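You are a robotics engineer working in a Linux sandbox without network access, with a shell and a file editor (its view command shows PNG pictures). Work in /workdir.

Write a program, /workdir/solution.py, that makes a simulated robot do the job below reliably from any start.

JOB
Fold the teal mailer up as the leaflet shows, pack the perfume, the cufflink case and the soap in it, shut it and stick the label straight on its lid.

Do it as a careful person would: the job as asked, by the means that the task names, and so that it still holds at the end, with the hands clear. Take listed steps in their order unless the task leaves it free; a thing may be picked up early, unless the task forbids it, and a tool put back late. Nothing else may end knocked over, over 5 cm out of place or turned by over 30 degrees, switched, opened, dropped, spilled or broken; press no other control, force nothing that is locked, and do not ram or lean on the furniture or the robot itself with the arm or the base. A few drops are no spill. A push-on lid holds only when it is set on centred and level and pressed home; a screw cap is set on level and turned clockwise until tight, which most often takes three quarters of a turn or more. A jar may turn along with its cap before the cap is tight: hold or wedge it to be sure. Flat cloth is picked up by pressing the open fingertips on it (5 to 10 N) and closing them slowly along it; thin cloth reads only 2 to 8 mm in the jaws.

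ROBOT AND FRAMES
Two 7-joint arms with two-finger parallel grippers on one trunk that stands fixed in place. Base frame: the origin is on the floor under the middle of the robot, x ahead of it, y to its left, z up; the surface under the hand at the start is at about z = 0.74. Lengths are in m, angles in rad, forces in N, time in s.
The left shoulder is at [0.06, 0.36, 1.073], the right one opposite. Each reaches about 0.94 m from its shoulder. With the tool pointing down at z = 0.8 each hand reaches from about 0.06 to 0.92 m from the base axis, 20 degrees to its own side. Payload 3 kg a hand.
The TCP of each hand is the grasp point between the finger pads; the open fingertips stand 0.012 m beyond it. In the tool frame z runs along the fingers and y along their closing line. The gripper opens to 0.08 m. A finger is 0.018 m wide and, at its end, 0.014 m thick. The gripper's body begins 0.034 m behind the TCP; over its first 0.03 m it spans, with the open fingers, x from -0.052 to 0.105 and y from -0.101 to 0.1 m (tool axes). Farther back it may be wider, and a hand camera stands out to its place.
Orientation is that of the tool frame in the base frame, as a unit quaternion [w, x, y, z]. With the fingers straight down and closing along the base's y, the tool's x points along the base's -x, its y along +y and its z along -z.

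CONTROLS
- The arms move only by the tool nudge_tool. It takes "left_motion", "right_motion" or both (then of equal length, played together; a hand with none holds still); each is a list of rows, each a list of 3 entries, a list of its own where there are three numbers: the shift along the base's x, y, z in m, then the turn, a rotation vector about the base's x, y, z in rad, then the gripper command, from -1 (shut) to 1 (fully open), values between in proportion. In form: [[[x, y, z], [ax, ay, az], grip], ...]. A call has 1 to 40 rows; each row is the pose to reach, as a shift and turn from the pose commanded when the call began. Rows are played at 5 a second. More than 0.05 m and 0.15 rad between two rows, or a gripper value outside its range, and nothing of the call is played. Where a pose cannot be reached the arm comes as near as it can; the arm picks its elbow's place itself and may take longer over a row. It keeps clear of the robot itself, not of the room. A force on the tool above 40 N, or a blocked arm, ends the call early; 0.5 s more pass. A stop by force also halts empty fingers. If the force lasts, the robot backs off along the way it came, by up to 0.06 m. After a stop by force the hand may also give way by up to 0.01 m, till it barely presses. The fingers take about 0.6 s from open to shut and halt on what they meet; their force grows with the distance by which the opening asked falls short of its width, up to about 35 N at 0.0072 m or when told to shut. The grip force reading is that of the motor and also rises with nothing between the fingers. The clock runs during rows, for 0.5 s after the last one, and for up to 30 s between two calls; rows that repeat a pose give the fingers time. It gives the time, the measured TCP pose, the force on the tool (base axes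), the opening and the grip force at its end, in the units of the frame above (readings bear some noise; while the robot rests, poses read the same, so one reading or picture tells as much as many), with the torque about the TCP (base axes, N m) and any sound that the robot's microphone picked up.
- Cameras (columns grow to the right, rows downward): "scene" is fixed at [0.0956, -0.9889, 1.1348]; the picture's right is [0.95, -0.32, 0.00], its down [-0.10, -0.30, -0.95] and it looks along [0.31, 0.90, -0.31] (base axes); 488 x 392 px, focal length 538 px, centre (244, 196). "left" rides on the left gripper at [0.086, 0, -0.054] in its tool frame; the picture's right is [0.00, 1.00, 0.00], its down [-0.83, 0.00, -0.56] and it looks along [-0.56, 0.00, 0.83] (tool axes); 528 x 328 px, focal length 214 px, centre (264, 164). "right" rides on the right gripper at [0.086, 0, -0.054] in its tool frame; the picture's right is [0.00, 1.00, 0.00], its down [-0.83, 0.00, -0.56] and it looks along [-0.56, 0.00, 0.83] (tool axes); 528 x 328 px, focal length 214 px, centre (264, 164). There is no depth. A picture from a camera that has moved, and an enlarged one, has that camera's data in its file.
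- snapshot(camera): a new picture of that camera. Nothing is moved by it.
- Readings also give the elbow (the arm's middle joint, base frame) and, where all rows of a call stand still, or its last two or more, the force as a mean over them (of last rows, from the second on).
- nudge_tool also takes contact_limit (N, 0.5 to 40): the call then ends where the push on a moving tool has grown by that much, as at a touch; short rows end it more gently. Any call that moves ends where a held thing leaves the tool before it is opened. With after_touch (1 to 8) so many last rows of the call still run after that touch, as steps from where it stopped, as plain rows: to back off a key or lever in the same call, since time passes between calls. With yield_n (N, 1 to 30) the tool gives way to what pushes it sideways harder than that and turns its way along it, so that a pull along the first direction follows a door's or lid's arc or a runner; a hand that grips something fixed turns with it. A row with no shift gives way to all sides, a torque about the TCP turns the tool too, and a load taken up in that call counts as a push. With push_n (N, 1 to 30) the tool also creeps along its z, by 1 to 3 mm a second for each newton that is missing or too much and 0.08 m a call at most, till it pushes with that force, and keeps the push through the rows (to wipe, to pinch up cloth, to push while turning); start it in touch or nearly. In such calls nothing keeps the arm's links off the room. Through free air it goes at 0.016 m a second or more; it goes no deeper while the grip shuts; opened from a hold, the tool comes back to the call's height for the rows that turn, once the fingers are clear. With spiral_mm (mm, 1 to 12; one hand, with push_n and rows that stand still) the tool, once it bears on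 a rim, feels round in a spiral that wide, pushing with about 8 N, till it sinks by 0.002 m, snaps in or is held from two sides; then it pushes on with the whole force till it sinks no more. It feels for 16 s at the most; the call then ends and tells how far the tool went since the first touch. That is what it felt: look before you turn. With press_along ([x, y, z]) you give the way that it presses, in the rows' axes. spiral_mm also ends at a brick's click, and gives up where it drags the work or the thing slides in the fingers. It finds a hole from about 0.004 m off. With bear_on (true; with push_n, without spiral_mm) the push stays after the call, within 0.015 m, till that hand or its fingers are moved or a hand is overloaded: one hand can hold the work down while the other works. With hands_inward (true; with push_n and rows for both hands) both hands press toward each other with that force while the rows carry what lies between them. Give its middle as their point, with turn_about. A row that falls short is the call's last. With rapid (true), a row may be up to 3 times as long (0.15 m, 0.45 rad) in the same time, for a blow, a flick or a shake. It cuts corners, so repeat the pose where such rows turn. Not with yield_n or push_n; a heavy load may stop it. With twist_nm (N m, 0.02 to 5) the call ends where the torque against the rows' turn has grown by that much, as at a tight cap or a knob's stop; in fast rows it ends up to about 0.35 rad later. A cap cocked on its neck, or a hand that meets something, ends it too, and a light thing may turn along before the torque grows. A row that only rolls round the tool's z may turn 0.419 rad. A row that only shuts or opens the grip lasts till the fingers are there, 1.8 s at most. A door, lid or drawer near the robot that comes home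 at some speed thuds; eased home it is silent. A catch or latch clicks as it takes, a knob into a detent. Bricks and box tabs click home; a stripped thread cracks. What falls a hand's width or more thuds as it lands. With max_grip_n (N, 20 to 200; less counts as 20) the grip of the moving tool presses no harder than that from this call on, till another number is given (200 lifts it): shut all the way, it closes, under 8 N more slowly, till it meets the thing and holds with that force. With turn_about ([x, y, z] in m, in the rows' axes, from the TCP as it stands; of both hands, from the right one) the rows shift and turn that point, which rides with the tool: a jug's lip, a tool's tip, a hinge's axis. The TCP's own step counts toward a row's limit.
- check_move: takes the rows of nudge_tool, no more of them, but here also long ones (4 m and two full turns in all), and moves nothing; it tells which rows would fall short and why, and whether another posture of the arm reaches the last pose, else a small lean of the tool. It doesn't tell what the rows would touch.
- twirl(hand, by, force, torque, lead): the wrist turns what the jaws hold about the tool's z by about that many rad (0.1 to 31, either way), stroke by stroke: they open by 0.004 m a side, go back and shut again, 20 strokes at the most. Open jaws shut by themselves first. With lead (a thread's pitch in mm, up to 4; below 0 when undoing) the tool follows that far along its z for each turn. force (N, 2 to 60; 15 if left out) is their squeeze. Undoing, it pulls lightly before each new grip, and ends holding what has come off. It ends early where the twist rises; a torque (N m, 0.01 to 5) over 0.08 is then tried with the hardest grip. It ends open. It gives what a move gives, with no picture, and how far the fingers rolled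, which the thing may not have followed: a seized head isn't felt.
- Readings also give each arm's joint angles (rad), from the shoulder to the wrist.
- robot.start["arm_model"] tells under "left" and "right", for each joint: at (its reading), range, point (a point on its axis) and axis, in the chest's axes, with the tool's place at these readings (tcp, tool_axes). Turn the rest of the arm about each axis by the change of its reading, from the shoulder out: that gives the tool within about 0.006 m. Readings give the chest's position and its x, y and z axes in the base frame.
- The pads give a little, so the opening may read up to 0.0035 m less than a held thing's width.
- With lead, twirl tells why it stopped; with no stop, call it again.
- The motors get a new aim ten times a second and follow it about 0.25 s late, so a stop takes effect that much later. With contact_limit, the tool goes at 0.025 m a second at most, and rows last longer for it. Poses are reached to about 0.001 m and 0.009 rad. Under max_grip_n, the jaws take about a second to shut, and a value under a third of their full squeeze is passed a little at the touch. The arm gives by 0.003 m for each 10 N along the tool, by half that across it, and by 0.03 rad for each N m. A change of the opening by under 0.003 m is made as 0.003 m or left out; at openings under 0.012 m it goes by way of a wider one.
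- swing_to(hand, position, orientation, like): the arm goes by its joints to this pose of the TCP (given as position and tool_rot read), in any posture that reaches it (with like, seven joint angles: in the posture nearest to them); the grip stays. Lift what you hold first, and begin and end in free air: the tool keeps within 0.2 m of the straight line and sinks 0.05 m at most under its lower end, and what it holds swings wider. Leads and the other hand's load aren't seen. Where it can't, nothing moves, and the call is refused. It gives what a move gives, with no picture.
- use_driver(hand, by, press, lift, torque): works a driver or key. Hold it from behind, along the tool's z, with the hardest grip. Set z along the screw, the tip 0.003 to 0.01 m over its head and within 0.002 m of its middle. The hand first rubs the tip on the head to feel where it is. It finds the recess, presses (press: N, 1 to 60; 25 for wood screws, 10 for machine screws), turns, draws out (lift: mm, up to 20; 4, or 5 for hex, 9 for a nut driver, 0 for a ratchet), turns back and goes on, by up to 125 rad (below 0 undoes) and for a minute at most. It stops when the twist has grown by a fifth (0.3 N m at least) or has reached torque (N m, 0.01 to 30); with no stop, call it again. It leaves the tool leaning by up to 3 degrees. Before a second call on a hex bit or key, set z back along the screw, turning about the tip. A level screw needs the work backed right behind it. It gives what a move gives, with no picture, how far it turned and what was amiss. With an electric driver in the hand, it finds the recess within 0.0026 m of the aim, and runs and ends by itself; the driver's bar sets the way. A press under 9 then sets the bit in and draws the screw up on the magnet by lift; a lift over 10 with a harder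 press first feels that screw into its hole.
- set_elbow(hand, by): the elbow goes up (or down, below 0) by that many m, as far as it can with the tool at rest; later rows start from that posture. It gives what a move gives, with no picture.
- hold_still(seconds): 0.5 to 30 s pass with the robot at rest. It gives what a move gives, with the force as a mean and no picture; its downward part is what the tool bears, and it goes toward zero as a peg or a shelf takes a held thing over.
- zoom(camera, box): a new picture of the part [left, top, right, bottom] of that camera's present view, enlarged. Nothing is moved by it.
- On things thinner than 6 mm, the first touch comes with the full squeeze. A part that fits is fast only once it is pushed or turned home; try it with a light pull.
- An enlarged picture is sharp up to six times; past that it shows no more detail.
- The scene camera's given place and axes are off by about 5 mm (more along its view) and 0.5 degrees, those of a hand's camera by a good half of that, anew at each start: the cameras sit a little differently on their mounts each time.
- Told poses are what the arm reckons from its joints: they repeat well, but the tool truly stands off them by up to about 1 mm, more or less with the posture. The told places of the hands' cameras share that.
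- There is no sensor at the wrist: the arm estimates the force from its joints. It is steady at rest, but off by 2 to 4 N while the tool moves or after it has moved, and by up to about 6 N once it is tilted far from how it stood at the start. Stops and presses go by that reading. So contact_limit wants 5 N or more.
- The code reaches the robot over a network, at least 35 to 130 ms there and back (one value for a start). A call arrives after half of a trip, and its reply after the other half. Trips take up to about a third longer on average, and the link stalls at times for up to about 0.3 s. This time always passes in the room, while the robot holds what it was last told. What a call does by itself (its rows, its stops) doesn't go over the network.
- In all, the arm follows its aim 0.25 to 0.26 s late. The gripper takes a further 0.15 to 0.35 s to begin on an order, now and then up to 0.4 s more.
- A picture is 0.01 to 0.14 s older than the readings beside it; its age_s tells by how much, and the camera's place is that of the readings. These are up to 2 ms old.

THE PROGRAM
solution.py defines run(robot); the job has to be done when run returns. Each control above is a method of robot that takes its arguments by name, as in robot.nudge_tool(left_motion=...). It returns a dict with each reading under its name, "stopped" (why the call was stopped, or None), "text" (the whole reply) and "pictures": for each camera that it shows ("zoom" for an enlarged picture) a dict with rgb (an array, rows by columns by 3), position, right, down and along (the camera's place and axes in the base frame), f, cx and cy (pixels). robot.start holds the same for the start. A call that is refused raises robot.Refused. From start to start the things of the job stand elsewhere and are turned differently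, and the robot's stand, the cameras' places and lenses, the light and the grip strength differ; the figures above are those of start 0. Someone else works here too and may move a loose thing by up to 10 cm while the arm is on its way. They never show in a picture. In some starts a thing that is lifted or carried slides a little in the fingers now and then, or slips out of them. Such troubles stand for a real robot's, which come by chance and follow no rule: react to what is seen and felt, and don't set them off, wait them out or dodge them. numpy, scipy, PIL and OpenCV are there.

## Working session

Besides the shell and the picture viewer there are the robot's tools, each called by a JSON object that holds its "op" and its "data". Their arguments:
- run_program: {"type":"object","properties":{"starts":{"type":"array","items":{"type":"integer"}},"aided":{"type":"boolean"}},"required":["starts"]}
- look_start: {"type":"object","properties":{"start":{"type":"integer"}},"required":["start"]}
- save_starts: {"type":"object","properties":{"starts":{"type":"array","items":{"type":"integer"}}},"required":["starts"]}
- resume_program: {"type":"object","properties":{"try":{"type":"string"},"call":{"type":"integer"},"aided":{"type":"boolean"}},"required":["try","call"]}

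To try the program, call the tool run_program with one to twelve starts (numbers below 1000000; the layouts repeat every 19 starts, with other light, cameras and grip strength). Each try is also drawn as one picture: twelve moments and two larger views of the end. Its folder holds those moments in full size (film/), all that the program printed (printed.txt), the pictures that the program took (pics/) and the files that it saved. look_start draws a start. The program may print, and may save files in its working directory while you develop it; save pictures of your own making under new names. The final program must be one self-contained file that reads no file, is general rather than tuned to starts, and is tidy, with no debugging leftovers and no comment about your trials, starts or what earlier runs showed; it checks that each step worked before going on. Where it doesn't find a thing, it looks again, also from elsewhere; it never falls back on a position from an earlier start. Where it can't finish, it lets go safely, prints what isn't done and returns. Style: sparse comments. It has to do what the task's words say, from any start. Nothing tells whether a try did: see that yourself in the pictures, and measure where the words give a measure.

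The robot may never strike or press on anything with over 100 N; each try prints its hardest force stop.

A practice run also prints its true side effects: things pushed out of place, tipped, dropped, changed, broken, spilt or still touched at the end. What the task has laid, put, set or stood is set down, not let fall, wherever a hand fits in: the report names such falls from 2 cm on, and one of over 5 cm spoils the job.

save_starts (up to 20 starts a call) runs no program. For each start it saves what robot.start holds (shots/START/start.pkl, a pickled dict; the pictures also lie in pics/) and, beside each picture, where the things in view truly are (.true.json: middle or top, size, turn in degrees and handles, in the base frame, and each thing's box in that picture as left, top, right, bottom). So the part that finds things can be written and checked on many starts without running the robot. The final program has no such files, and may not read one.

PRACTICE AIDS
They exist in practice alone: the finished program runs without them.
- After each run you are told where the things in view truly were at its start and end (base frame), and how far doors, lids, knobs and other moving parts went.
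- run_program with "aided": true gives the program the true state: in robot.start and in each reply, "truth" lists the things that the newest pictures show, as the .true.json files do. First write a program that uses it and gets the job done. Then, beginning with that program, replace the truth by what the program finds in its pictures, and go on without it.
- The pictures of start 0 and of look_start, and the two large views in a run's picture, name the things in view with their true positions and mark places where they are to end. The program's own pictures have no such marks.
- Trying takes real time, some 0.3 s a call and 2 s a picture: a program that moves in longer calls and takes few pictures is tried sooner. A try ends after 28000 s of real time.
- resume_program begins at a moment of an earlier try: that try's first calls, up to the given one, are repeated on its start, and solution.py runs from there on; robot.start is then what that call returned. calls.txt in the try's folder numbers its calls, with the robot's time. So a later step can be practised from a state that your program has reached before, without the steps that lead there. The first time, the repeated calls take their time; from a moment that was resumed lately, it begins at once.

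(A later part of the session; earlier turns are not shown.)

```bash
cd /workdir && cat src/g_job.py
```

```text
class Good(Block):
    """One of the things to pack, with its place in the mailer and how far off its middle it is gripped."""

    def __init__(self, name, tint, size, berth, offset=0):
        super().__init__(name, tint, size)
        self.berth, self.offset = berth, offset
        self.cams, self.packing_cams = range(0, 360, 90 if size[0] < 60 else 180), (-90 - berth[2], 90 - berth[2])

    def width(self, cam):
        return self.size[1 - round(cam / 90) % 2]

    def grip(self, state, cam, tips=None):
        z = self.size[2] - 12 if tips is None else tips
        return place(state).pose((0, 0, z), down(cam, 0.8 * self.offset, cam), self.width(cam) + 18, (-self.offset, 0, 0))


class Job:
    def __init__(self, robot):
        self.robot, self.arms, self.cameras = robot, Arms(robot), {h: Camera() for h in HANDS}
        self.mailer, self.label = Mailer(), Block("label", "white", (56, 84, 0), 75)
        self.goods = [Good("perfume", "pink", (80, 30, 22), (-36, 3, 90), 6),
                      Good("cufflink case", "black", (50, 40, 20), (23, 22, 0), 12),
                      Good("soap", "yellow", (52, 36, 18), (23, -24, 0))]
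        self.room, self.stages, self.swath, self.pictures = None, {}, None, []
        self.pinching, self.alarms = None, {}

    # Seeing

    def picture(self, hand):
        hulls = [P for h in HANDS for P in hand_hulls(self.arms.measured(h))[4 * (h == hand):]]
        return Picture(self.robot.snapshot(camera=hand)["pictures"][hand], self.cameras[hand], hulls)

    def views(self, poses):
        self.arms.visit(poses)
        return [self.picture(h) for h in poses]

    def lookout(self, hand, ahead=460, aside=240, cam=-90, lean=10):
        return place((0, 0, -90), SIDE[hand]).pose((aside, ahead, 340), down(cam, lean, 90), 80)

    def find(self, block, pictures, allowed=True):
        view = overhead(pictures, block.tint, block.foot + 0.6 * block.size[2])
        state, match = search(view, ringed([rectangle(*block.size[:2])], 12), range(-180, 0, 6), allowed)
        if match < 0.38:
            return False
        state, share = max((fit(block, state + (0, 0, turn), pictures) for turn in (0, 45, 90, -45)), key=lambda f: f[1])
        if share > 0.4:
            block.state = np.r_[state[:2], wrap(state[2] + 90, 180) - 90]
        return share > 0.4

    def reachable(self, hand):
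        """The part of the table on which a hand's things can be: the goods at the left, the label at the right."""
        if hand == "right":
            return around(self.arms.chain[hand].point[0], 700) & (GRID_Y < -170)
        return around(self.arms.chain[hand].point[0], 780) & (self.room.inside(grid(0)) > 0)

    def survey(self):
        outline = ringed([p[3] for p in self.mailer.panels.values()], 25)
        for ahead, aside in ((460, 240), (380, 290), (520, 200), (440, 260)):
            for camera in self.cameras.values():
                camera.mount = np.zeros(6)
            wide = self.views({h: self.lookout(h, ahead, aside) for h in HANDS})
            across = self.views({h: self.lookout(h, ahead + 20, aside, 0, 0) for h in HANDS})
            self.mailer.state[:3], match = search(overhead(across, "teal", CARD), outline, range(-180, 180, 4))
            if match < 0.4:
                continue
            near = self.views({h: ready(self.stand(), h) for h in HANDS})
            if calibrate(self.mailer, wide + across + near) < 0.65:
                continue
            *lines, match = table_lines(wide + across)
            if match > 0.25 and self.find(self.label, wide[1:], self.reachable("right")):
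                self.room = Room(*lines, self.label)
                if all([self.find(good, [wide[0], across[0]], self.reachable("left")) for good in self.goods]):
                    return
        raise Trouble("the mailer, the goods and the label were not all found")

    def stand(self):
        """Where the mailer's frame would be if the blank were turned about its middle to face the robot."""
        return Frame(self.mailer.frame().world((0, 50, 0)) - (50, 0, 0), -90)

    def mailer_views(self, stand, higher):
        free = [h for h in HANDS if h != self.pinching]
        pictures = self.views({h: ready(stand, h).up(higher) for h in free})
        for hand in free if self.mailer["front"] > 20 else ():
            pictures += self.views({hand: peek(stand, hand, self.mailer["lid"] > 60).up(higher)})
            self.arms.visit({hand: ready(stand, hand).up(higher)})
        return pictures

    def look(self, **expected):
        """Measures the mailer with the free hands' cameras; expected gives the panels that have just been folded."""
        m = self.mailer
        before, sweeps = m.state[3:].copy(), [(name, range(angle, -1, -15)) for name, angle in expected.items()]
        for name, angle in expected.items():
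            m[name] = angle
        for higher in (0, 0, 90, 0):
            stand = self.stand()
            try:
                pictures = self.mailer_views(stand, higher)
            except Stopped:
                self.withdraw()
                continue
            guesses = [m.state] + [np.r_[m.state[:3], before]] * bool(expected)
            state = max((settle(m, guess, pictures, sweeps) for guess in guesses), key=lambda s: overlap(m, s, pictures)[0])
            state = recheck(m, fit(m, state, pictures, m.loose(state), (6, 4))[0], pictures, expected)
            state, share = fit(m, state, pictures, m.loose(state), (4, 2.5))
            score, area = overlap(m, state, pictures)
            if share > 0.5 and score > 0.25 * area:
                m.state = state
                m["lid"] = min(m["lid"], 90)
                if not higher and np.linalg.norm(self.stand().o - stand.o) < 45:
                    self.pictures = pictures
                    return
        raise Trouble("the mailer cannot be made out")

    def sight(self, block, hand="left"):
        """Measures a thing from close above; looks round for it if it is not where it was."""
        def seen_from(q, allowed):
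            q = self.arms.uncramped(hand, q)
            while hand_gap(q, self.mailer.blocks()) < 15:
                q = q.shifted((0, -20 * SIDE[hand], 0))
            with suppress(Cramped):
                self.skirt(hand, self.arms.aloft(hand, q))
            return self.find(block, self.views({hand: q}), allowed & self.reachable(hand))

        for ahead, aside in ((460, 240), (380, 330), (520, 120), (420, 40), (460, 240), (380, 330)):
            was, cam = block.state, min((0, 90, 180, 270), key=lambda c: abs(wrap(block.state[2] + c - 175)))
            if not seen_from(place(was).pose((10 * cosd(cam), 10 * sind(cam), 115 + block.foot), down(cam), 80), around(was, 130)):
                seen_from(self.lookout(hand, ahead, aside), True)
            elif np.linalg.norm((block.state - was)[:2]) < 25:
                return
        raise Trouble(f"the {block.name} cannot be found")

    def confirm(self, thing, hand, least):
        """Checks that a thing is still in its place; each alarm in a row makes the check more lenient."""
        state, share = fit(thing, thing.state, [self.picture(hand)])
        alarms = self.alarms.pop(thing, 0)
        if share < least * 0.7 ** alarms or np.abs(state - thing.state).max() > 6 * 2 ** alarms:
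            self.alarms[thing] = alarms + 1
            raise Stopped(f"the {thing.name} is not where it was")

    def skirt(self, hand, goal, **options):
        """Takes a hand to a pose, swinging out to its own side as far as it takes to clear the mailer."""
        ends, out = (self.arms.aim[hand], goal), np.array((0, -SIDE[hand], 0))
        for lane in min(q.p @ out for q in ends) + np.arange(0, 250, 25):
            way = [q.shifted(out * max(0, lane - q.p @ out)) for q in ends]
            if all(hand_gap(q, self.mailer.blocks()) > 12 for q in route(hand, *way)):
                break
        self.arms.go({hand: way + [goal]}, **options)

    # Making room

    def plan(self):
        def body(angles):
            m = Mailer()
            m.state[2] = -90
            for name in m.panels:
                m[name] = angles.get(name, angles.get(name.split()[-1], 0))
            return m.rim(m.state)[0]

        def side(s):
            return [(lambda arms, F: pinch_wall(arms, F, F), s), (fold_ears, s), (curl_side, s),
                    (lambda arms, F: lock_side(arms, F, s < 0), s)]

        def labelling(arms, F):
            show_label(arms, label_place(F))
            lay_label(arms, label_place(F))

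        walls, box = {"front": 90, "back": 90}, {"front": 90, "back": 90, "ear": 90, "outer": 90, "top": 90, "inner": 90}
        half = walls | {"left " + name: 90 for name in ("front ear", "back ear", "outer", "top", "inner")}
        finish = [(fold_wing, 1), (fold_wing, -1), (shut_lid, -1), (labelling, 1)]
        near, edge = self.mailer.state, self.room.front
        for name, steps, angles, *limits in (
                ("lift", [(lift_back, -1)], {}, edge + 25, 475, (420, 0)),
                ("front", [(fold_front, -1)], {"back": 40}, max(edge + 130, 380), 640, (470, 0)),
                ("back", [(fold_back, -1)], {"back": 35, "front": 85}, edge + 50, 535, (470, 0)),
                ("left", side(-1), walls | {"back": 62}, edge + 70, 640, (520, 0)),
                ("right", side(1), half, edge + 70, 640, (520, 20)),
                ("finish", finish, box, edge + 70, 600, (500, 0)),
                ("aside", side(-1)[:1], box, edge + 70, 600, (500, -130))):
            self.stages[name] = Stage(self.room, steps, body(angles), *limits)
            near = self.stages[name].choose(near)

    def needed(self):
        """Points that the mailer and the hands will sweep low over the table."""
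        slide, state = Slide(self.room, self.mailer, self.stages["lift"].spot, []), self.mailer.state.copy()
        P = [s.cloud + (*s.spot[:2], 0) for s in self.stages.values()]
        P.append(place(self.stages["finish"].spot).world(np.mgrid[-200:200:14, -110:300:14, :1].reshape(3, -1).T))
        for _ in range(8):
            if not self.stages["lift"].suits(state):
                way = slide.stroke(state)[-1] - state[:3]
                for _ in range(5):
                    state[:3] += np.r_[way[:2], wrap(way[2])] / 5
                    P.append(self.mailer.rim(state)[0])
        P = underside(np.vstack(P))
        return P[P[:, 2] < TABLE + 45]

    def others(self, good):
        return [g for g in self.goods if g is not good and not g.foot] + self.mailer.blocks()

    def best_grip(self, good, cams):
        """The azimuth at which a good is best gripped, and the room that the hand then has."""
        rooms = [self.room.gap(filled(hand_hulls(good.grip(good.state, cam))), self.others(good)).min() for cam in cams]
        return max(zip(cams, rooms), key=lambda c: min(c[1], 12) - 4 * (wrap(good.state[2] + c[0] - 165) / 100) ** 4)

    def in_way(self, good):
        cramped = np.linalg.norm((good.state - self.arms.chain["left"].point[0])[:2]) < 330
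        return cramped or good.gap(self.swath).min() < 22 or self.best_grip(good, good.packing_cams)[1] < 8

    def parking_place(self, good):
        shoulder, others, yaw = self.arms.chain["left"].point[0, :2], self.others(good), good.berth[2] - 90
        hands = [P for cam in (90, 180) if (cam - yaw) % 360 in good.cams for P in hand_hulls(good.grip((0, 0, yaw), cam - yaw))]
        cloud = np.vstack([underside(filled(hands)), good.rim((0, 0, yaw))[0]])

        def cost(state):
            return (crowding(good.gap(self.swath, state).min(), 45) + 3 * crowding(self.room.inside(good.rim(state)[0]).min(), 30)
                    + 3 * crowding(self.room.gap(cloud + (*state[:2], 0), others).min(), 28)
                    + 0.2 * np.linalg.norm((state - good.state)[:2]) + crowding(np.linalg.norm(state[:2] - shoulder), 360) / 4)

        return min((np.array((x, y, yaw)) for x in np.arange(self.room.front + 45, 730, 20)
                    for y in np.arange(self.room.left - 42, 140, -20)), key=cost)

    def clear_space(self):
        """Sets aside the goods that lie where the mailer or the hands have to go."""
        self.swath = self.needed()
        for _ in range(3):
            for good in sorted(self.goods, key=lambda g: -g.state[1]):
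                if self.in_way(good):
                    self.retry(f"the {good.name} is in the way", lambda: self.park(good), 8)
            before, pictures = [g.state for g in self.goods], self.views({"left": self.lookout("left")})
            for good in self.goods:
                self.find(good, pictures, self.reachable("left") & around(good.state, 130))
            if all(np.linalg.norm((g.state - was)[:2]) < 15 for g, was in zip(self.goods, before)):
                return

    def slide(self, name):
        stage, slide = self.stages[name], None
        for stroke in range(14):
            if stage.suits(self.mailer.state, 90 + 15 * stroke):
                return
            slide = slide or Slide(self.room, self.mailer, stage.spot, self.goods)
            *lines, self.mailer.state[:3] = slide.stroke(self.mailer.state)
            try:
                shove(self.arms, *lines)
            except Stopped:
                self.withdraw()
            self.look()
        raise Trouble("the blank does not slide into place")

    def pinch(self, side, name):
        """Has the holding hand take the front wall and tow the mailer to a stage's spot."""
        F, stage = self.mailer.frame(side), self.stages[name]
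        if not stage.suits(self.mailer.state, 20):
            self.mailer.state[:3] = stage.spot
        pinch_wall(self.arms, F, self.mailer.frame(side))
        self.pinching = roles(F)[1]
        self.mailer["front"] = 90
        self.look()
        grip = wall_grip(self.mailer.frame(side))
        if not self.pinching or np.linalg.norm((grip.p - self.arms.aim[self.pinching].p)[:2]) > 12:
            raise Stopped("the front wall is not between the fingers")

    # Trying

    def withdraw(self):
        """Both hands let go and draw back."""
        if self.arms.carrying and self.arms.measured("left").w > 12:
            with suppress(Stopped):
                self.arms.move({"left": self.arms.aim["left"].up(TABLE + 18 - self.arms.aim["left"].p[2])}, 3, contact_limit=8)
        self.pinching, self.arms.carrying = None, False
        for hand in HANDS * 2:
            q = self.arms.aim[hand].jaws(min(80, self.arms.measured(hand).w + 24))
            if q.p[2] < TABLE + 190 or q.w < 80:
                back = q.shifted(-65 * q.R[:, 2])
                with suppress(Stopped):
                    self.arms.move({hand: [q, q, back, back.up(max(10, TABLE + 200 - back.p[2])).jaws(80)]}, 15, max_grip_n=200)

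    def retry(self, failure, attempt, tries=5):
        for _ in range(tries):
            try:
                if attempt():
                    return
            except Stopped:
                self.withdraw()
                self.look()
        raise Trouble(failure)

    def fold(self, step, side, stage, angles, held=False):
        """Plays a step until the pictures show its panels folded; angles gives the usual and the least for each."""
        m = self.mailer

        def attempt():
            if held and not self.pinching:
                self.pinch(side, stage)
            elif not held:
                self.bring(stage)
            try:
                step(self.arms, m.frame(side))
                if self.pinching and self.arms.aim[self.pinching].p[2] > TABLE + 80:
                    self.pinching = None
            except Stopped:
                self.withdraw()
            self.look(**{name: usual for name, (usual, _) in angles.items()})
            return all(m[name] >= least for name, (_, least) in angles.items() if least)

        self.retry(f"the mailer's {next(iter(angles))} would not fold", attempt)

    def bring(self, name, leeway=150):
        stage = self.stages[name]
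        if self.mailer["front"] < 60:
            self.slide(name)
        elif not stage.suits(self.mailer.state, leeway, 2) and self.mailer["lid"] < 20:
            self.tow(name)

    def tow(self, name):
        self.pinch(-1, name)
        free_wall(self.arms, self.mailer.frame(-1))
        self.pinching = None
        self.look()

    # The job

    def fold_up(self):
        self.survey()
        self.plan()
        self.clear_space()
        self.look()
        self.fold(lambda arms, F: lift_back(arms, F, max(0, self.mailer["back"])), -1, "lift", {"back": (43, 33), "left wing": (15, 0)})
        self.fold(fold_front, -1, "front", {"front": (85, 75)})
        self.fold(fold_back, -1, "back", {"back": (78, 62)})
        for hand, side in SIDE.items():
            self.fold(fold_ears, side, hand, {hand + " back ear": (73, 55), hand + " front ear": (73, 55)}, held=True)
            self.fold(curl_side, side, hand, {hand + " outer": (44, 27), hand + " inner": (28, 0)}, held=True)
            self.lock(hand, side)

    def lock(self, hand, side):
        self.fold(lambda arms, F: lock_side(arms, F, side < 0), side, hand,
                  {hand + " outer": (90, 81), hand + " top": (79, 0), hand + " inner": (101, 0), "back": (89, 80)}, held=True)
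        self.mailer.lock(hand)

    def pick(self, good, cams, bound_for):
        """Picks a good off the table, and gives the azimuth of the grip."""
        cam = self.best_grip(good, cams)[0]
        grip = good.grip(good.state, cam)
        self.arms.visit({"right": ready(self.stand(), "right").shifted((0, -80, 0))})
        self.skirt("left", grip.up(42))
        self.arms.prepare("left", [grip, Pose((*bound_for[:2], TABLE + 50), grip.R)])
        self.confirm(good, "left", 0.6)
        self.arms.move({"left": grip}, 5, contact_limit=8)
        self.arms.move({"left": grip.jaws(0)}, max_grip_n=25)
        self.arms.carrying = True
        self.check_grip(good, cam)
        self.arms.move({"left": grip.jaws(0).up(28)}, 15)
        return cam

    def check_grip(self, good, cam):
        if abs(self.arms.measured("left").w - good.width(cam) + 1) > 5:
            raise Stopped(f"the {good.name} is not between the fingers")

    def set_down(self, q, opening):
        with suppress(Stopped):
            self.arms.move({"left": [q.jaws(0).up(z) for z in (6, 3, 1, 0)]}, 5, contact_limit=8)
        self.arms.carrying, q = False, self.arms.aim["left"].jaws(opening)
        self.arms.move({"left": [q.up(z) for z in (0, 0, 8, 25, 50, 85)]}, max_grip_n=200)

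    def park(self, good):
        self.sight(good)
        state = self.parking_place(good)
        if self.in_way(good) and np.linalg.norm((good.state - state)[:2]) > 15:
            cam = self.pick(good, good.cams, state)
            state[2] = wrap(state[2] + cam - 150, 180) + 150 - cam
            goal = good.grip(state, cam).up(0.5)
            self.skirt("left", goal.jaws(0).up(28), step=25)
            self.check_grip(good, cam)
            self.set_down(goal, good.width(cam) + 12)
            good.state = state
            self.sight(good)
        return not self.in_way(good) or np.linalg.norm((good.state - state)[:2]) <= 15

    def stow(self, good):
        self.bring("finish", 40 if good is self.goods[0] else 150)
        self.sight(good)
        behind_lid = (self.mailer.frame().local(good.frame().o)[:2] > (-195, -10)).all()
        if behind_lid or self.best_grip(good, good.packing_cams)[1] < 4:
            self.skirt("left", ready(self.stand(), "left"))
            self.tow("aside")
            self.park(good)
        cam = self.pick(good, good.packing_cams, self.mailer.state)
        F, (x, y, yaw) = self.mailer.frame(), good.berth
        goal = good.grip(np.r_[F.world((x, y, 0))[:2], F.yaw + yaw], -90 - yaw, 21 + 0.15 * good.offset).jaws(0)
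        beside, over = goal.shifted(F.R @ (-215 - x, -32, 0)), goal.shifted(F.R @ (0, -28, 0))
        self.skirt("left", beside.up(16), step=25)
        self.confirm(self.mailer, "right", 0.45)
        self.arms.go({"left": [beside.up(62), over.up(62), goal.up(62)]}, step=25)
        self.check_grip(good, cam)
        self.set_down(goal, good.width(cam) + 5)
        self.arms.move({"left": [over.up(100).jaws(80), beside.up(110).jaws(80)]})

    def packed(self, good):
        """Whether the last look showed enough of a good's colour inside the mailer."""
        return max(contents(p, self.mailer.frame(), good.tint) for p in self.pictures[-2:]) > 0.35 * good.size[0] * good.size[1]

    def pack(self):
        def attempt():
            if not self.packed(good):
                self.stow(good)
                self.look()
            return self.packed(good)

        for good in self.goods:
            self.retry(f"the {good.name} could not be packed", attempt, 8)
            good.foot = CARD

    def shut(self):
        for hand in HANDS[::-1]:
            self.fold(fold_wing, SIDE[hand], "finish", {hand + " wing": (91, 75)})
        self.fold(lambda arms, F: shut_lid(arms, F, self.mailer["lid"]), -1, "finish", {"lid": (90, 85), "tuck": (90, 0)})

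    def straighten(self, D):
        """Measures the label in the fingers, and turns the hand until its long edge lies level and along the lid's side."""
        held, q = HeldLabel(self.label), self.arms.aim["right"]
        state = np.r_[D.world((0, 0, 0))[:2], D.yaw, 98, -10, -25]
        for _ in range(4):
            state, share = fit(held, state, [self.picture("left")], range(6), (16, 8, 4, 2.5))
            if share < 0.6:
                raise Stopped("the label is not between the fingers")
            turn = Rot.align_vectors([D.R[:, 1]], [held.axes(state)[:, 1]])[0]
            middle = q.p + turn.apply(place(state).world((0, 0, state[3])) - q.p)
            shift = D.R @ np.clip((-2, 0, 0) - D.local(middle), (-5, -12, 0), (12, 12, 0))
            q = Pose(q.p + shift, turn.as_matrix() @ q.R)
            self.arms.move({"right": q}, 6)
            if np.degrees(turn.magnitude()) < 2.5:
                return
            state = np.r_[(middle + shift)[:2], D.yaw, middle[2] - TABLE, 0, state[5]]

    def apply_label(self):
        self.sight(self.label, "right")
        take_label(self.arms, self.label.frame())
        D = label_place(self.mailer.frame())
        show_label(self.arms, D)
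        self.straighten(D)
        lay_label(self.arms, D)

    def stuck(self):
        """The label as the last look showed it on the lid, if it did."""
        label = Block("label", "white", self.label.size, 63)
        return label if self.find(label, self.pictures[:2], around(self.mailer.state, 70)) else None

    def stick(self):
        def attempt():
            if not self.stuck():
                self.apply_label()
            press_label(self.arms, label_place(self.mailer.frame()))
            self.look()
            return self.stuck() and self.mailer["lid"] > 86

        self.retry("the label is not on the shut lid", attempt)
        skew = wrap(self.stuck().state[2] - self.mailer.state[2], 180)
        if abs(skew) > 5:
            raise Trouble(f"the label sits {abs(skew):.0f} degrees askew")


def label_place(F):
    return Frame(F.world((30, 2, 0)), F.yaw)


def run(robot):
    job = Job(robot)
    parts = {"fold the mailer": job.fold_up, "pack it": job.pack, "shut it": job.shut, "label it": job.stick}
    for i, part in enumerate(parts.values()):
        try:
            part()
        except Trouble as trouble:
            job.withdraw()
            print(f"Not done: {', '.join(list(parts)[i:])} ({trouble}).")
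            return
```

```bash
cd /workdir && cat src/b_shapes.py src/c_see.py
```

```text
def mirrored(half):
    return half + [(-x, y) for x, y in half[::-1]]


def rectangle(a, b):
    return mirrored([(a / 2, -b / 2), (a / 2, b / 2)])


def blank_panels():
    """name: (parent, hinge point, hinge axis, outline) of the flat blank; x runs right, y toward the lid."""
    panels = {"base": (None, (0, 0), (1, 0), rectangle(181.4, 118)),
              "front": ("base", (0, -59), (-1, 0), mirrored([(87.5, -119.8), (87.5, -59)])),
              "back": ("base", (0, 59), (1, 0), mirrored([(87.5, 59), (87.5, 120)])),
              "lid": ("back", (0, 120), (1, 0), mirrored([(79.5, 120), (79.5, 234.5)])),
              "tuck": ("lid", (0, 234.5), (1, 0), mirrored([(75, 234.5), (75, 270), (69, 282.5), (55, 288.7)]))}
    ear = [(87.5, 62), (142, 62), (142, 102), (117, 115.7), (87.5, 117.7)]
    for s, n in ((1, "right "), (-1, "left ")):
        for name, parent, hinge, outline in (
                ("front ear", "front", 87.5, [(x, -y) for x, y in ear[::-1]]),
                ("back ear", "back", 87.5, ear),
                ("outer", "base", 90.7, [(90.7, -60), (152, -60), (152, 60), (90.7, 60)]),
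                ("top", n + "outer", 152, [(152, -56), (158.5, -56), (158.5, 56), (152, 56)]),
                ("inner", n + "top", 158.5, [(158.5, -56), (217.5, -53), (217.5, 53), (158.5, 56)]),
                ("wing", "lid", 79.5, [(79.5, 121.5), (98.5, 129), (108.5, 137.5), (122, 155), (131.3, 171), (131.3, 209.5), (79.5, 227.5)])):
            panels[n + name] = (parent, (s * hinge, 0), (0, -s), [(s * x, y) for x, y in outline[::s]])
    return panels


def border(outline, gap):
    """Points along an anticlockwise outline, and the outward direction at each."""
    points, outward = [], []
    for a, b in zip(np.array(outline, float), np.roll(outline, -1, 0)):
        length = np.linalg.norm(b - a)
        n = max(1, int(length / gap))
        points += [(*(a + (b - a) * (i + 0.5) / n), 0) for i in range(n)]
        outward += [((b - a)[1] / length, (a - b)[0] / length, 0)] * n
    return np.array(points), np.array(outward)


def box_gap(P, middle, half):
    d = np.abs(P - middle) - half
    return np.linalg.norm(np.maximum(d, 0), axis=-1) + np.minimum(d.max(-1), 0)


class Block:
    """An upright box; its state is x, y and yaw."""

    bleed = 0

    def __init__(self, name, tint, size, foot=0.0, state=None):
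        self.name, self.tint, self.size, self.foot, self.state = name, tint, size, foot, state
        self.points, self.outward = border(rectangle(*size[:2]), 4)

    def frame(self):
        return place(self.state)

    def gap(self, P, state=None):
        return box_gap(place(self.state if state is None else state).local(P), 0, np.multiply(self.size, (0.5, 0.5, 1)))

    def rim(self, state):
        F, P = place(state), np.vstack([self.points + (0, 0, self.foot + z) for z in (0, self.size[2])])
        return F.world(P), np.vstack([self.outward] * 2) @ F.R.T

    def tangents(self, state):
        return np.cross(self.rim(state)[1], (0, 0, 1))

    def shown(self, state, picture):
        P, out = self.rim(state)
        facing = ((picture.position - P) * out).sum(1) > 0
        return facing == (np.arange(len(P)) < len(self.points))


class HeldLabel(Block):
    """The label in the air; its state is x, y, yaw, height, pitch and roll."""

    def __init__(self, label):
        super().__init__(label.name, label.tint, label.size)

    def axes(self, state):
        return rot("z", state[2]) @ rot("x", state[4]) @ rot("y", state[5])

    def rim(self, state):
        R = self.axes(state)
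        return self.points @ R.T + place(state).world((0, 0, state[3])), self.outward @ R.T

    def tangents(self, state):
        return np.cross(self.outward, (0, 0, 1)) @ self.axes(state).T

    def shown(self, state, picture):
        return True


class Mailer:
    """The hinged blank; its state is x, y, yaw and the angle of every panel."""

    name, tint = "mailer", "teal"
    bleed = 1.8  # Pixels by which a background e times as bright eats into the card.

    def __init__(self):
        self.panels = blank_panels()
        self.index = {n: 3 + i for i, n in enumerate(self.panels)}
        self.borders = [border(p[3], 6) for p in self.panels.values()]
        self.sides = [border(p[3], 1000) for p in self.panels.values()]
        self.owner = np.tile(np.repeat(np.arange(len(self.panels)), [len(b[0]) for b in self.borders]), 2)
        self.state, self.fast = np.zeros(3 + len(self.panels)), {"left top", "right top", "tuck"}
        beyond = np.vstack([P + 0.5 * out for P, out in self.borders])
        self.cut = np.tile(~np.any([self.within(i, beyond) for i in range(len(self.panels))], 0), 2)
        for i, (P, out) in enumerate(self.borders):
            P -= out * ~self.cut[self.owner == i][:len(P), None]

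    def __getitem__(self, name):
        return self.state[self.index[name]]

    def __setitem__(self, name, angle):
        self.state[self.index[name]] = angle

    def frame(self, side=1):
        return place(self.state, side)

    def loose(self, state):
        """The numbers of the state that are worth fitting: panels that are locked or lie on the table cannot move."""
        raised = {None: False}
        for name, (parent, *_) in self.panels.items():
            raised[name] = raised[parent] or state[self.index[name]] > 4
        return [0, 1, 2] + [i for name, i in self.index.items() if raised[name] and name not in self.fast]

    def lock(self, hand):
        for name, angle in (("outer", 90), ("top", 79), ("inner", 101), ("front ear", 90), ("back ear", 90)):
            self[f"{hand} {name}"] = angle
            self.fast.add(f"{hand} {name}")
        self["front"] = self["back"] = 89.5
        self.fast |= {"front", "back"}

    def blocks(self):
        """Once the box stands: blocks that cover it and its open lid."""
        lid = Block("lid", self.tint, (266, 36, 235), state=np.r_[self.frame().world((0, 58, 0))[:2], self.state[2]])
        return [Block("box", self.tint, (190, 124, 66), state=self.state)] + [lid] * int(self["lid"] < 60) if self["front"] > 60 else []

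    def within(self, i, P):
        middle, out = self.sides[i]
        return (P @ out.T < (middle * out).sum(1)).all(1)

    def depth(self, p):
        """How far inside the flat blank's outline a point lies."""
        rim = np.vstack([P for P, _ in self.borders] * 2)[self.cut]
        inside = any(self.within(i, p[None])[0] for i in range(len(self.panels)))
        return np.linalg.norm(rim - p, axis=1).min() * (1 if inside else -1)

    def placements(self, state):
        F = place(state)
        T = {None: (F.R, F.o)}
        turns = Rot.from_rotvec([(*p[2], 0) for p in self.panels.values()] * np.radians(state[3:, None])).as_matrix()
        for (name, (parent, hinge, _, _)), Q in zip(self.panels.items(), turns):
            (R, t), p = T[parent], np.array((*hinge, CARD / 2))
            T[name] = R @ Q, t + R @ (p - Q @ p)
        return list(T.values())[1:]

    def rim(self, state):
        T = self.placements(state)
        P = [(P + (0, 0, z)) @ R.T + t for z in (0, CARD) for (P, _), (R, t) in zip(self.borders, T)]
        return np.vstack(P), np.vstack([out @ R.T for (_, out), (R, _) in zip(self.borders, T)] * 2)

    def tangents(self, state):
        return np.vstack([np.cross(out, (0, 0, 1)) @ R.T for (_, out), (R, _) in zip(self.borders, self.placements(state))] * 2)

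    def corners(self, state):
        return [np.array([(x, y, CARD / 2) for x, y in p[3]]) @ R.T + t
                for p, (R, t) in zip(self.panels.values(), self.placements(state))]

    def first_hit(self, T, eye, P):
        """How far behind each point the line of sight first meets card."""
        first = np.full(len(P), np.inf)
        for i, (R, t) in enumerate(T):
            e, d = (eye - t) @ R, (P - eye) @ R
            s = (CARD * (e[2] > 0) - e[2]) / (d[:, 2] + 1e-9)
            first = np.where((s > 0) & self.within(i, e + d * s[:, None]), np.minimum(first, s), first)
        return (first - 1) * np.linalg.norm(P - eye, axis=1)

    def shown(self, state, picture):
        """The rim points where teal ends: against the room, or at a brown cut edge."""
        T, (P, out) = self.placements(state), self.rim(state)
        normal = np.array([R[:, 2] for R, _ in T])[self.owner] * np.repeat((-1, 1), len(P) // 2)[:, None]
        sight = unit(picture.position - P)
        along = np.cross(out, normal)
        aside = unit(np.cross(along, sight))
        aside *= np.sign((aside * out).sum(1))[:, None]
        brown = self.cut & ((sight * out).sum(1) > 0.55)
        alone = np.isinf([self.first_hit(T, picture.position, P + d * aside) for d in (1.5, 5)]).all(0)
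        return ((sight * normal).sum(1) > 0.1) & (self.first_hit(T, picture.position, P) > -1.5) & (brown | alone)


class Camera:
    def __init__(self):
        self.mount, self.wood = np.zeros(6), None


class Picture:
    """A hand camera's picture, its colours balanced on the table's wood."""

    def __init__(self, raw, camera, hulls):
        self.camera, self.f, self.centre = camera, raw["f"], np.array([raw["cx"], raw["cy"]]) - 0.5
        self.told = np.array(raw["position"]) * 1000, np.array([raw["right"], raw["down"], raw["along"]]).T
        rgb = cv2.GaussianBlur(raw["rgb"].astype(np.float32), (0, 0), 0.7) + 1
        if camera.wood is None:
            hue, saturation, _ = cv2.split(cv2.cvtColor(rgb / 256, cv2.COLOR_RGB2HSV))
            camera.wood = np.median(rgb[(hue > 10) & (hue < 70) & (saturation > 0.2)], axis=0)
        self.rgb, self.tints = rgb / camera.wood, {}
        self.bright = self.rgb.mean(2)
        hidden = np.ones(rgb.shape[:2], np.uint8)
        hidden[1:-1, 1:-1] = 0
        for P in hulls:
            P = P[(P - self.position) @ self.axes[:, 2] > 5]
            if len(P) > 2:
                cv2.fillConvexPoly(hidden, cv2.convexHull(self.project(P).astype(np.int32)), 1)
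        self.clear = 1 - cv2.dilate(hidden, np.ones((9, 9), np.uint8)).astype(np.float32)
        card = cv2.morphologyEx(self.tint("teal"), cv2.MORPH_CLOSE, np.ones((5, 5), np.uint8))
        self.teal = self.clear * np.clip(7 * card - 3.1, -1, 1)

    @property
    def position(self):
        return self.told[0] + self.told[1] @ self.camera.mount[:3]

    @property
    def axes(self):
        return self.told[1] @ Rot.from_rotvec(np.radians(self.camera.mount[3:])).as_matrix()

    def project(self, P):
        c = (P - self.position) @ self.axes
        return c[..., :2] / np.maximum(c[..., 2:], 1) * self.f + self.centre

    def tint(self, name):
        """A map that is near 1 on the named colour and near 0 on wood."""
        if name not in self.tints:
            (R, G, B), bright = cv2.split(self.rgb), self.bright
            near = cv2.GaussianBlur(bright, (0, 0), 3) + 0.03
            if name == "black":
                hue = np.max([2.3 * R - 1.3 * B, 1.2 * bright - 0.6, 0.1 * bright, 3 * self.tint("teal") - 1.7], 0)
                hue = cv2.morphologyEx(hue, cv2.MORPH_OPEN, np.ones((9, 9), np.uint8))
                value = 1.1 - 1.1 * hue / cv2.blur(cv2.morphologyEx(hue, cv2.MORPH_CLOSE, np.ones((101, 101), np.uint8)), (15, 15))
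                value *= np.clip(6.2 - 10 * ndimage.maximum_filter(cv2.blur(self.tint("teal"), (5, 5)), 9), 0, 1)
            elif name == "white":
                value = cv2.morphologyEx(np.minimum(2.5 * (B - R), R), cv2.MORPH_CLOSE, np.ones((9, 9), np.uint8))
                value /= cv2.GaussianBlur(cv2.dilate(np.maximum(0.85 * value, 0.7 * R), np.ones((41, 41), np.uint8)), (0, 0), 8)
            elif name == "grey":
                value = np.log(B / R)
            elif name == "yellow":
                value = (0.9 * (R + G) - 1.8 * B) / near
                value /= cv2.blur(ndimage.maximum_filter(np.maximum(0.8 * cv2.blur(value, (7, 7)), 1), 61), (15, 15))
            else:
                value = {"teal": (G + B) / 2 - R, "pink": 3.7 * (R - G) + 1.5 * (B - G)}[name] / near
            self.tints[name] = value
        return self.tints[name]

    def edges(self, thing, state, reach):
        """Looks across the thing's outline for the step in its colour: point numbers, pixels, normals, offsets, steps."""
        P, out = thing.rim(state)
        i = np.flatnonzero(thing.shown(state, self) & (sample(self.clear, self.project(P)) > 0.99))
        u = self.project(P[i])
        along = self.project(P[i] + thing.tangents(state)[i]) - u
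        normal = unit(along[:, ::-1] * (1, -1))
        normal *= np.sign(((self.project(P[i] + out[i]) - u) * normal).sum(1))[:, None]
        offsets = np.arange(-reach - 1.5, reach + 1.6, 0.5)
        contrast = np.log(sample(self.bright, u + 3 * normal) / sample(self.bright, u - 4 * normal))
        bleed = thing.bleed * (np.clip(contrast, -0.3, 1.4) - 0.2)
        line = u[:, None] + normal[:, None] * (offsets - bleed[:, None])[..., None]
        profile = sample(self.tint(thing.tint), line)
        step = (profile[:, :-6] - profile[:, 6:]) * sample(self.clear, line)[:, 3:-3]
        best = step.max(1, initial=0)
        peak = offsets[3:-3][(step * (1 - 0.3 * np.abs(offsets[3:-3]) / reach)).argmax(1)]
        weight = np.maximum(step - 0.65 * best[:, None], 1e-9) * (np.abs(offsets[3:-3] - peak[:, None]) < 2.1)
        return i, u, normal, weight @ offsets[3:-3] / weight.sum(1), best


def sample(image, u):
    return ndimage.map_coordinates(image, [u[..., 1], u[..., 0]], order=1, mode="nearest")


def misfit(thing, state, pictures, edges):
    P = thing.rim(state)[0]
    return np.concatenate([(((p.project(P[i]) - u) * normal).sum(1) - offset)[step > 0.25]
                           for p, (i, u, normal, offset, step) in zip(pictures, edges)])


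def fit(thing, state, pictures, free=(0, 1, 2), reaches=(10, 5, 2.5)):
    """Fits the free numbers of the state to the pictures; also gives the share of the outline that was found."""
    state, free = np.array(state, float), list(free)
    guess, firmness = state[free], np.where(np.array(free) < 3, 0.01, 0.1)
    for reach in reaches:
        edges = [p.edges(thing, state, reach) for p in pictures]

        def errors(v):
            state[free] = guess + v
            return np.r_[misfit(thing, state, pictures, edges), firmness * v]

        left = errors(least_squares(errors, state[free] - guess, loss="cauchy", f_scale=reach / 2.2, max_nfev=12).x)
    expected = sum(len(e[0]) for e in edges)
    return state, (np.abs(left[:-len(free)]) < 1.5).sum() / max(expected, 20)


def calibrate(mailer, pictures):
    """Finds how the cameras sit on their mounts from several views of the flat blank."""
    cameras = list({id(p.camera): p.camera for p in pictures}.values())
    v, start = np.zeros(3 + 6 * len(cameras)), mailer.state[:3].copy()
    for reach in (10, 5, 2.5):
        edges = [p.edges(mailer, mailer.state, reach) for p in pictures]

        def errors(v):
            mailer.state[:3] = start + v[:3]
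            for camera, mount in zip(cameras, v[3:].reshape(-1, 6)):
                camera.mount = mount.copy()
            return np.r_[misfit(mailer, mailer.state, pictures, edges), (v[3:].reshape(-1, 2, 3) / [[10], [1]]).ravel()]

        v = least_squares(errors, v, loss="cauchy", f_scale=reach / 4, max_nfev=15).x
        left = errors(v)
    return (np.abs(left) < 1.5).sum() / max(sum(len(e[0]) for e in edges), 20)


def grid(z):
    x, y = np.meshgrid(GRID_X, GRID_Y, indexing="ij")
    return np.stack([x, y, np.full(x.shape, TABLE + z)], -1)


def around(p, radius):
    return np.hypot(GRID_X[:, None] - p[0], GRID_Y - p[1]) < radius


def overhead(pictures, tint, z):
    """The plane z from above: 1 where it has the tint, -1 where not, 0 where unseen."""
    total, seen = 0, 1e-6
    for p in pictures:
        u = p.project(grid(z))
        clear = sample(p.clear, u)
        total, seen = total + clear * np.clip(4 * sample(p.tint(tint), u) - 2.2, -1, 1), seen + clear
    return (total / seen).astype(np.float32)


def search(view, patches, yaws, allowed=True):
    """Where a pattern of (outline, value) patches fits the overhead view best: x, y, yaw and the match, 1 at most."""
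    half = int(max(np.linalg.norm(o, axis=1).max() for o, _ in patches) / CELL) + 2
    view, best = np.pad(view, half), (0, 0, 0, -1)
    for yaw in yaws:
        pattern = np.zeros((2 * half + 1, 2 * half + 1), np.float32)
        for outline, value in patches:
            corners = (np.array(outline) @ rot("z", yaw)[:2, :2].T / CELL + half)[:, ::-1]
            cv2.fillPoly(pattern, [np.round(corners * 16).astype(np.int32)], value, shift=4)
        match = np.where(allowed, cv2.matchTemplate(view, pattern, cv2.TM_CCORR) / np.abs(pattern).sum(), -1)
        i, j = np.unravel_index(match.argmax(), match.shape)
        if match[i, j] > best[3]:
            best = GRID_X[i], GRID_Y[j], yaw, match[i, j]
    return np.array(best[:3], float), best[3]


def ringed(outlines, width):
    ring = width * np.array([(cosd(a), sind(a)) for a in range(0, 360, 45)])
    hulls = [cv2.convexHull((np.array(o)[:, None] + ring).reshape(-1, 2).astype(np.float32))[:, 0] for o in outlines]
    return [(h, -1) for h in hulls] + [(o, 1) for o in outlines]


def table_lines(pictures):
    """The table's front and left edges, and the foot of the leaflet: straight lines where the wood ends."""
    total, seen = 0, 1e-6
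    for p in pictures:
        u = p.project(grid(0))
        grey = sample(p.tint("grey"), u)
        usable = ndimage.binary_erosion((sample(p.clear, u) > 0.99) & (sample(p.tint("teal"), u) < 0.55), np.ones((5, 5)))
        total = total + usable * np.clip([5 * (np.roll(grey, -2, a) - np.roll(grey, 2, a)) for a in (0, 1)], -1, 1)
        seen = seen + usable
    ahead, aside = (total / seen).astype(np.float32)
    front = ndimage.uniform_filter1d(-ahead[:, np.abs(GRID_Y) < 450].mean(1), 3) * (GRID_X < 500)
    i = np.flatnonzero((front == ndimage.maximum_filter1d(front, 5)) & (front >= 0.4 * front.max()))[-1]
    left = ndimage.uniform_filter1d(aside[i:i + 100].mean(0), 3) * (GRID_Y > 380)
    foot, match = search(ahead, [(rectangle(500, 8), -0.5), (rectangle(420, 8), 1)], range(-114, -65, 2),
                         (np.abs(GRID_X[:, None] - GRID_X[i] - 450) < 130) & (GRID_Y > -150))
    return GRID_X[i], GRID_Y[left.argmax()], foot, min(front[i], left.max(), match)


def contents(picture, F, tint):
    """The area inside the open mailer that a good of that tint covers."""
    u = picture.project(F.world(np.mgrid[-76:77:2, -52:53:2, 22:23].T[0]))
    teal, pink, yellow = (sample(picture.tint(name), u) for name in ("teal", "pink", "yellow"))
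    kind = np.where(np.maximum(pink, yellow) < 0.3, "black", np.where(pink > yellow, "pink", "yellow"))
    return 4 * ndimage.binary_opening((teal < 0.42) & (kind == tint), np.ones((8, 8))).sum()


def overlap(mailer, state, pictures):
    """How well the mailer's silhouette covers the teal: the sum of +1 on teal and -1 off it, and its area."""
    score, area = 0, 1
    corners = mailer.corners(state)
    for p in pictures:
        mask = np.zeros(p.clear.shape, np.uint8)
        for P in corners:
            cv2.fillConvexPoly(mask, np.round(16 * p.project(P)).astype(np.int32), 1, shift=4)
        n = cv2.countNonZero(mask)
        score, area = score + n * cv2.mean(p.teal, mask)[0], area + n * cv2.mean(p.clear, mask)[0]
    return score, area


def settle(mailer, state, pictures, sweeps=()):
    """Moves the silhouette onto the teal; sweeps lists (panel, angles) that are tried throughout."""
    def best(i, values):
        trials = [np.r_[state[:i], v, state[i + 1:]] for v in values]
        return max(trials, key=lambda s: overlap(mailer, s, pictures)[0] - 1.5 * abs(s[i] - state[i]))

    for step in (24, 10, 4):
        for _ in range(6):
            before = state
            for i in range(3):
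                state = best(i, state[i] + np.array((0, -step, step)) / (1 + (i == 2)))
            if (state == before).all():
                break
        for name, angles in sweeps if step < 24 else ():
            state = best(mailer.index[name], [state[mailer.index[name]], *angles])
    return state


def recheck(mailer, state, pictures, names):
    """Tries every angle for those of the named panels whose edges are not where the state has them."""
    def backing(s, panel, miss=-1):
        return sum(np.where((step > 0.25) & (np.abs(offset) < 2), 1, miss)[mailer.owner[i] + 3 == panel].sum()
                   for i, _, _, offset, step in (p.edges(mailer, s, 2.5) for p in pictures))

    for k in (mailer.index[name] for name in names if not name.endswith(("top", "inner", "tuck"))):
        if backing(state, k, -2) <= 0:
            best = max((np.r_[state[:k], a, state[k + 1:]] for a in range(-20, 100, 5)), key=lambda s: backing(s, k))
            state = best if backing(best, k) > max(backing(state, k), 0) + 5 else state
    return state
```

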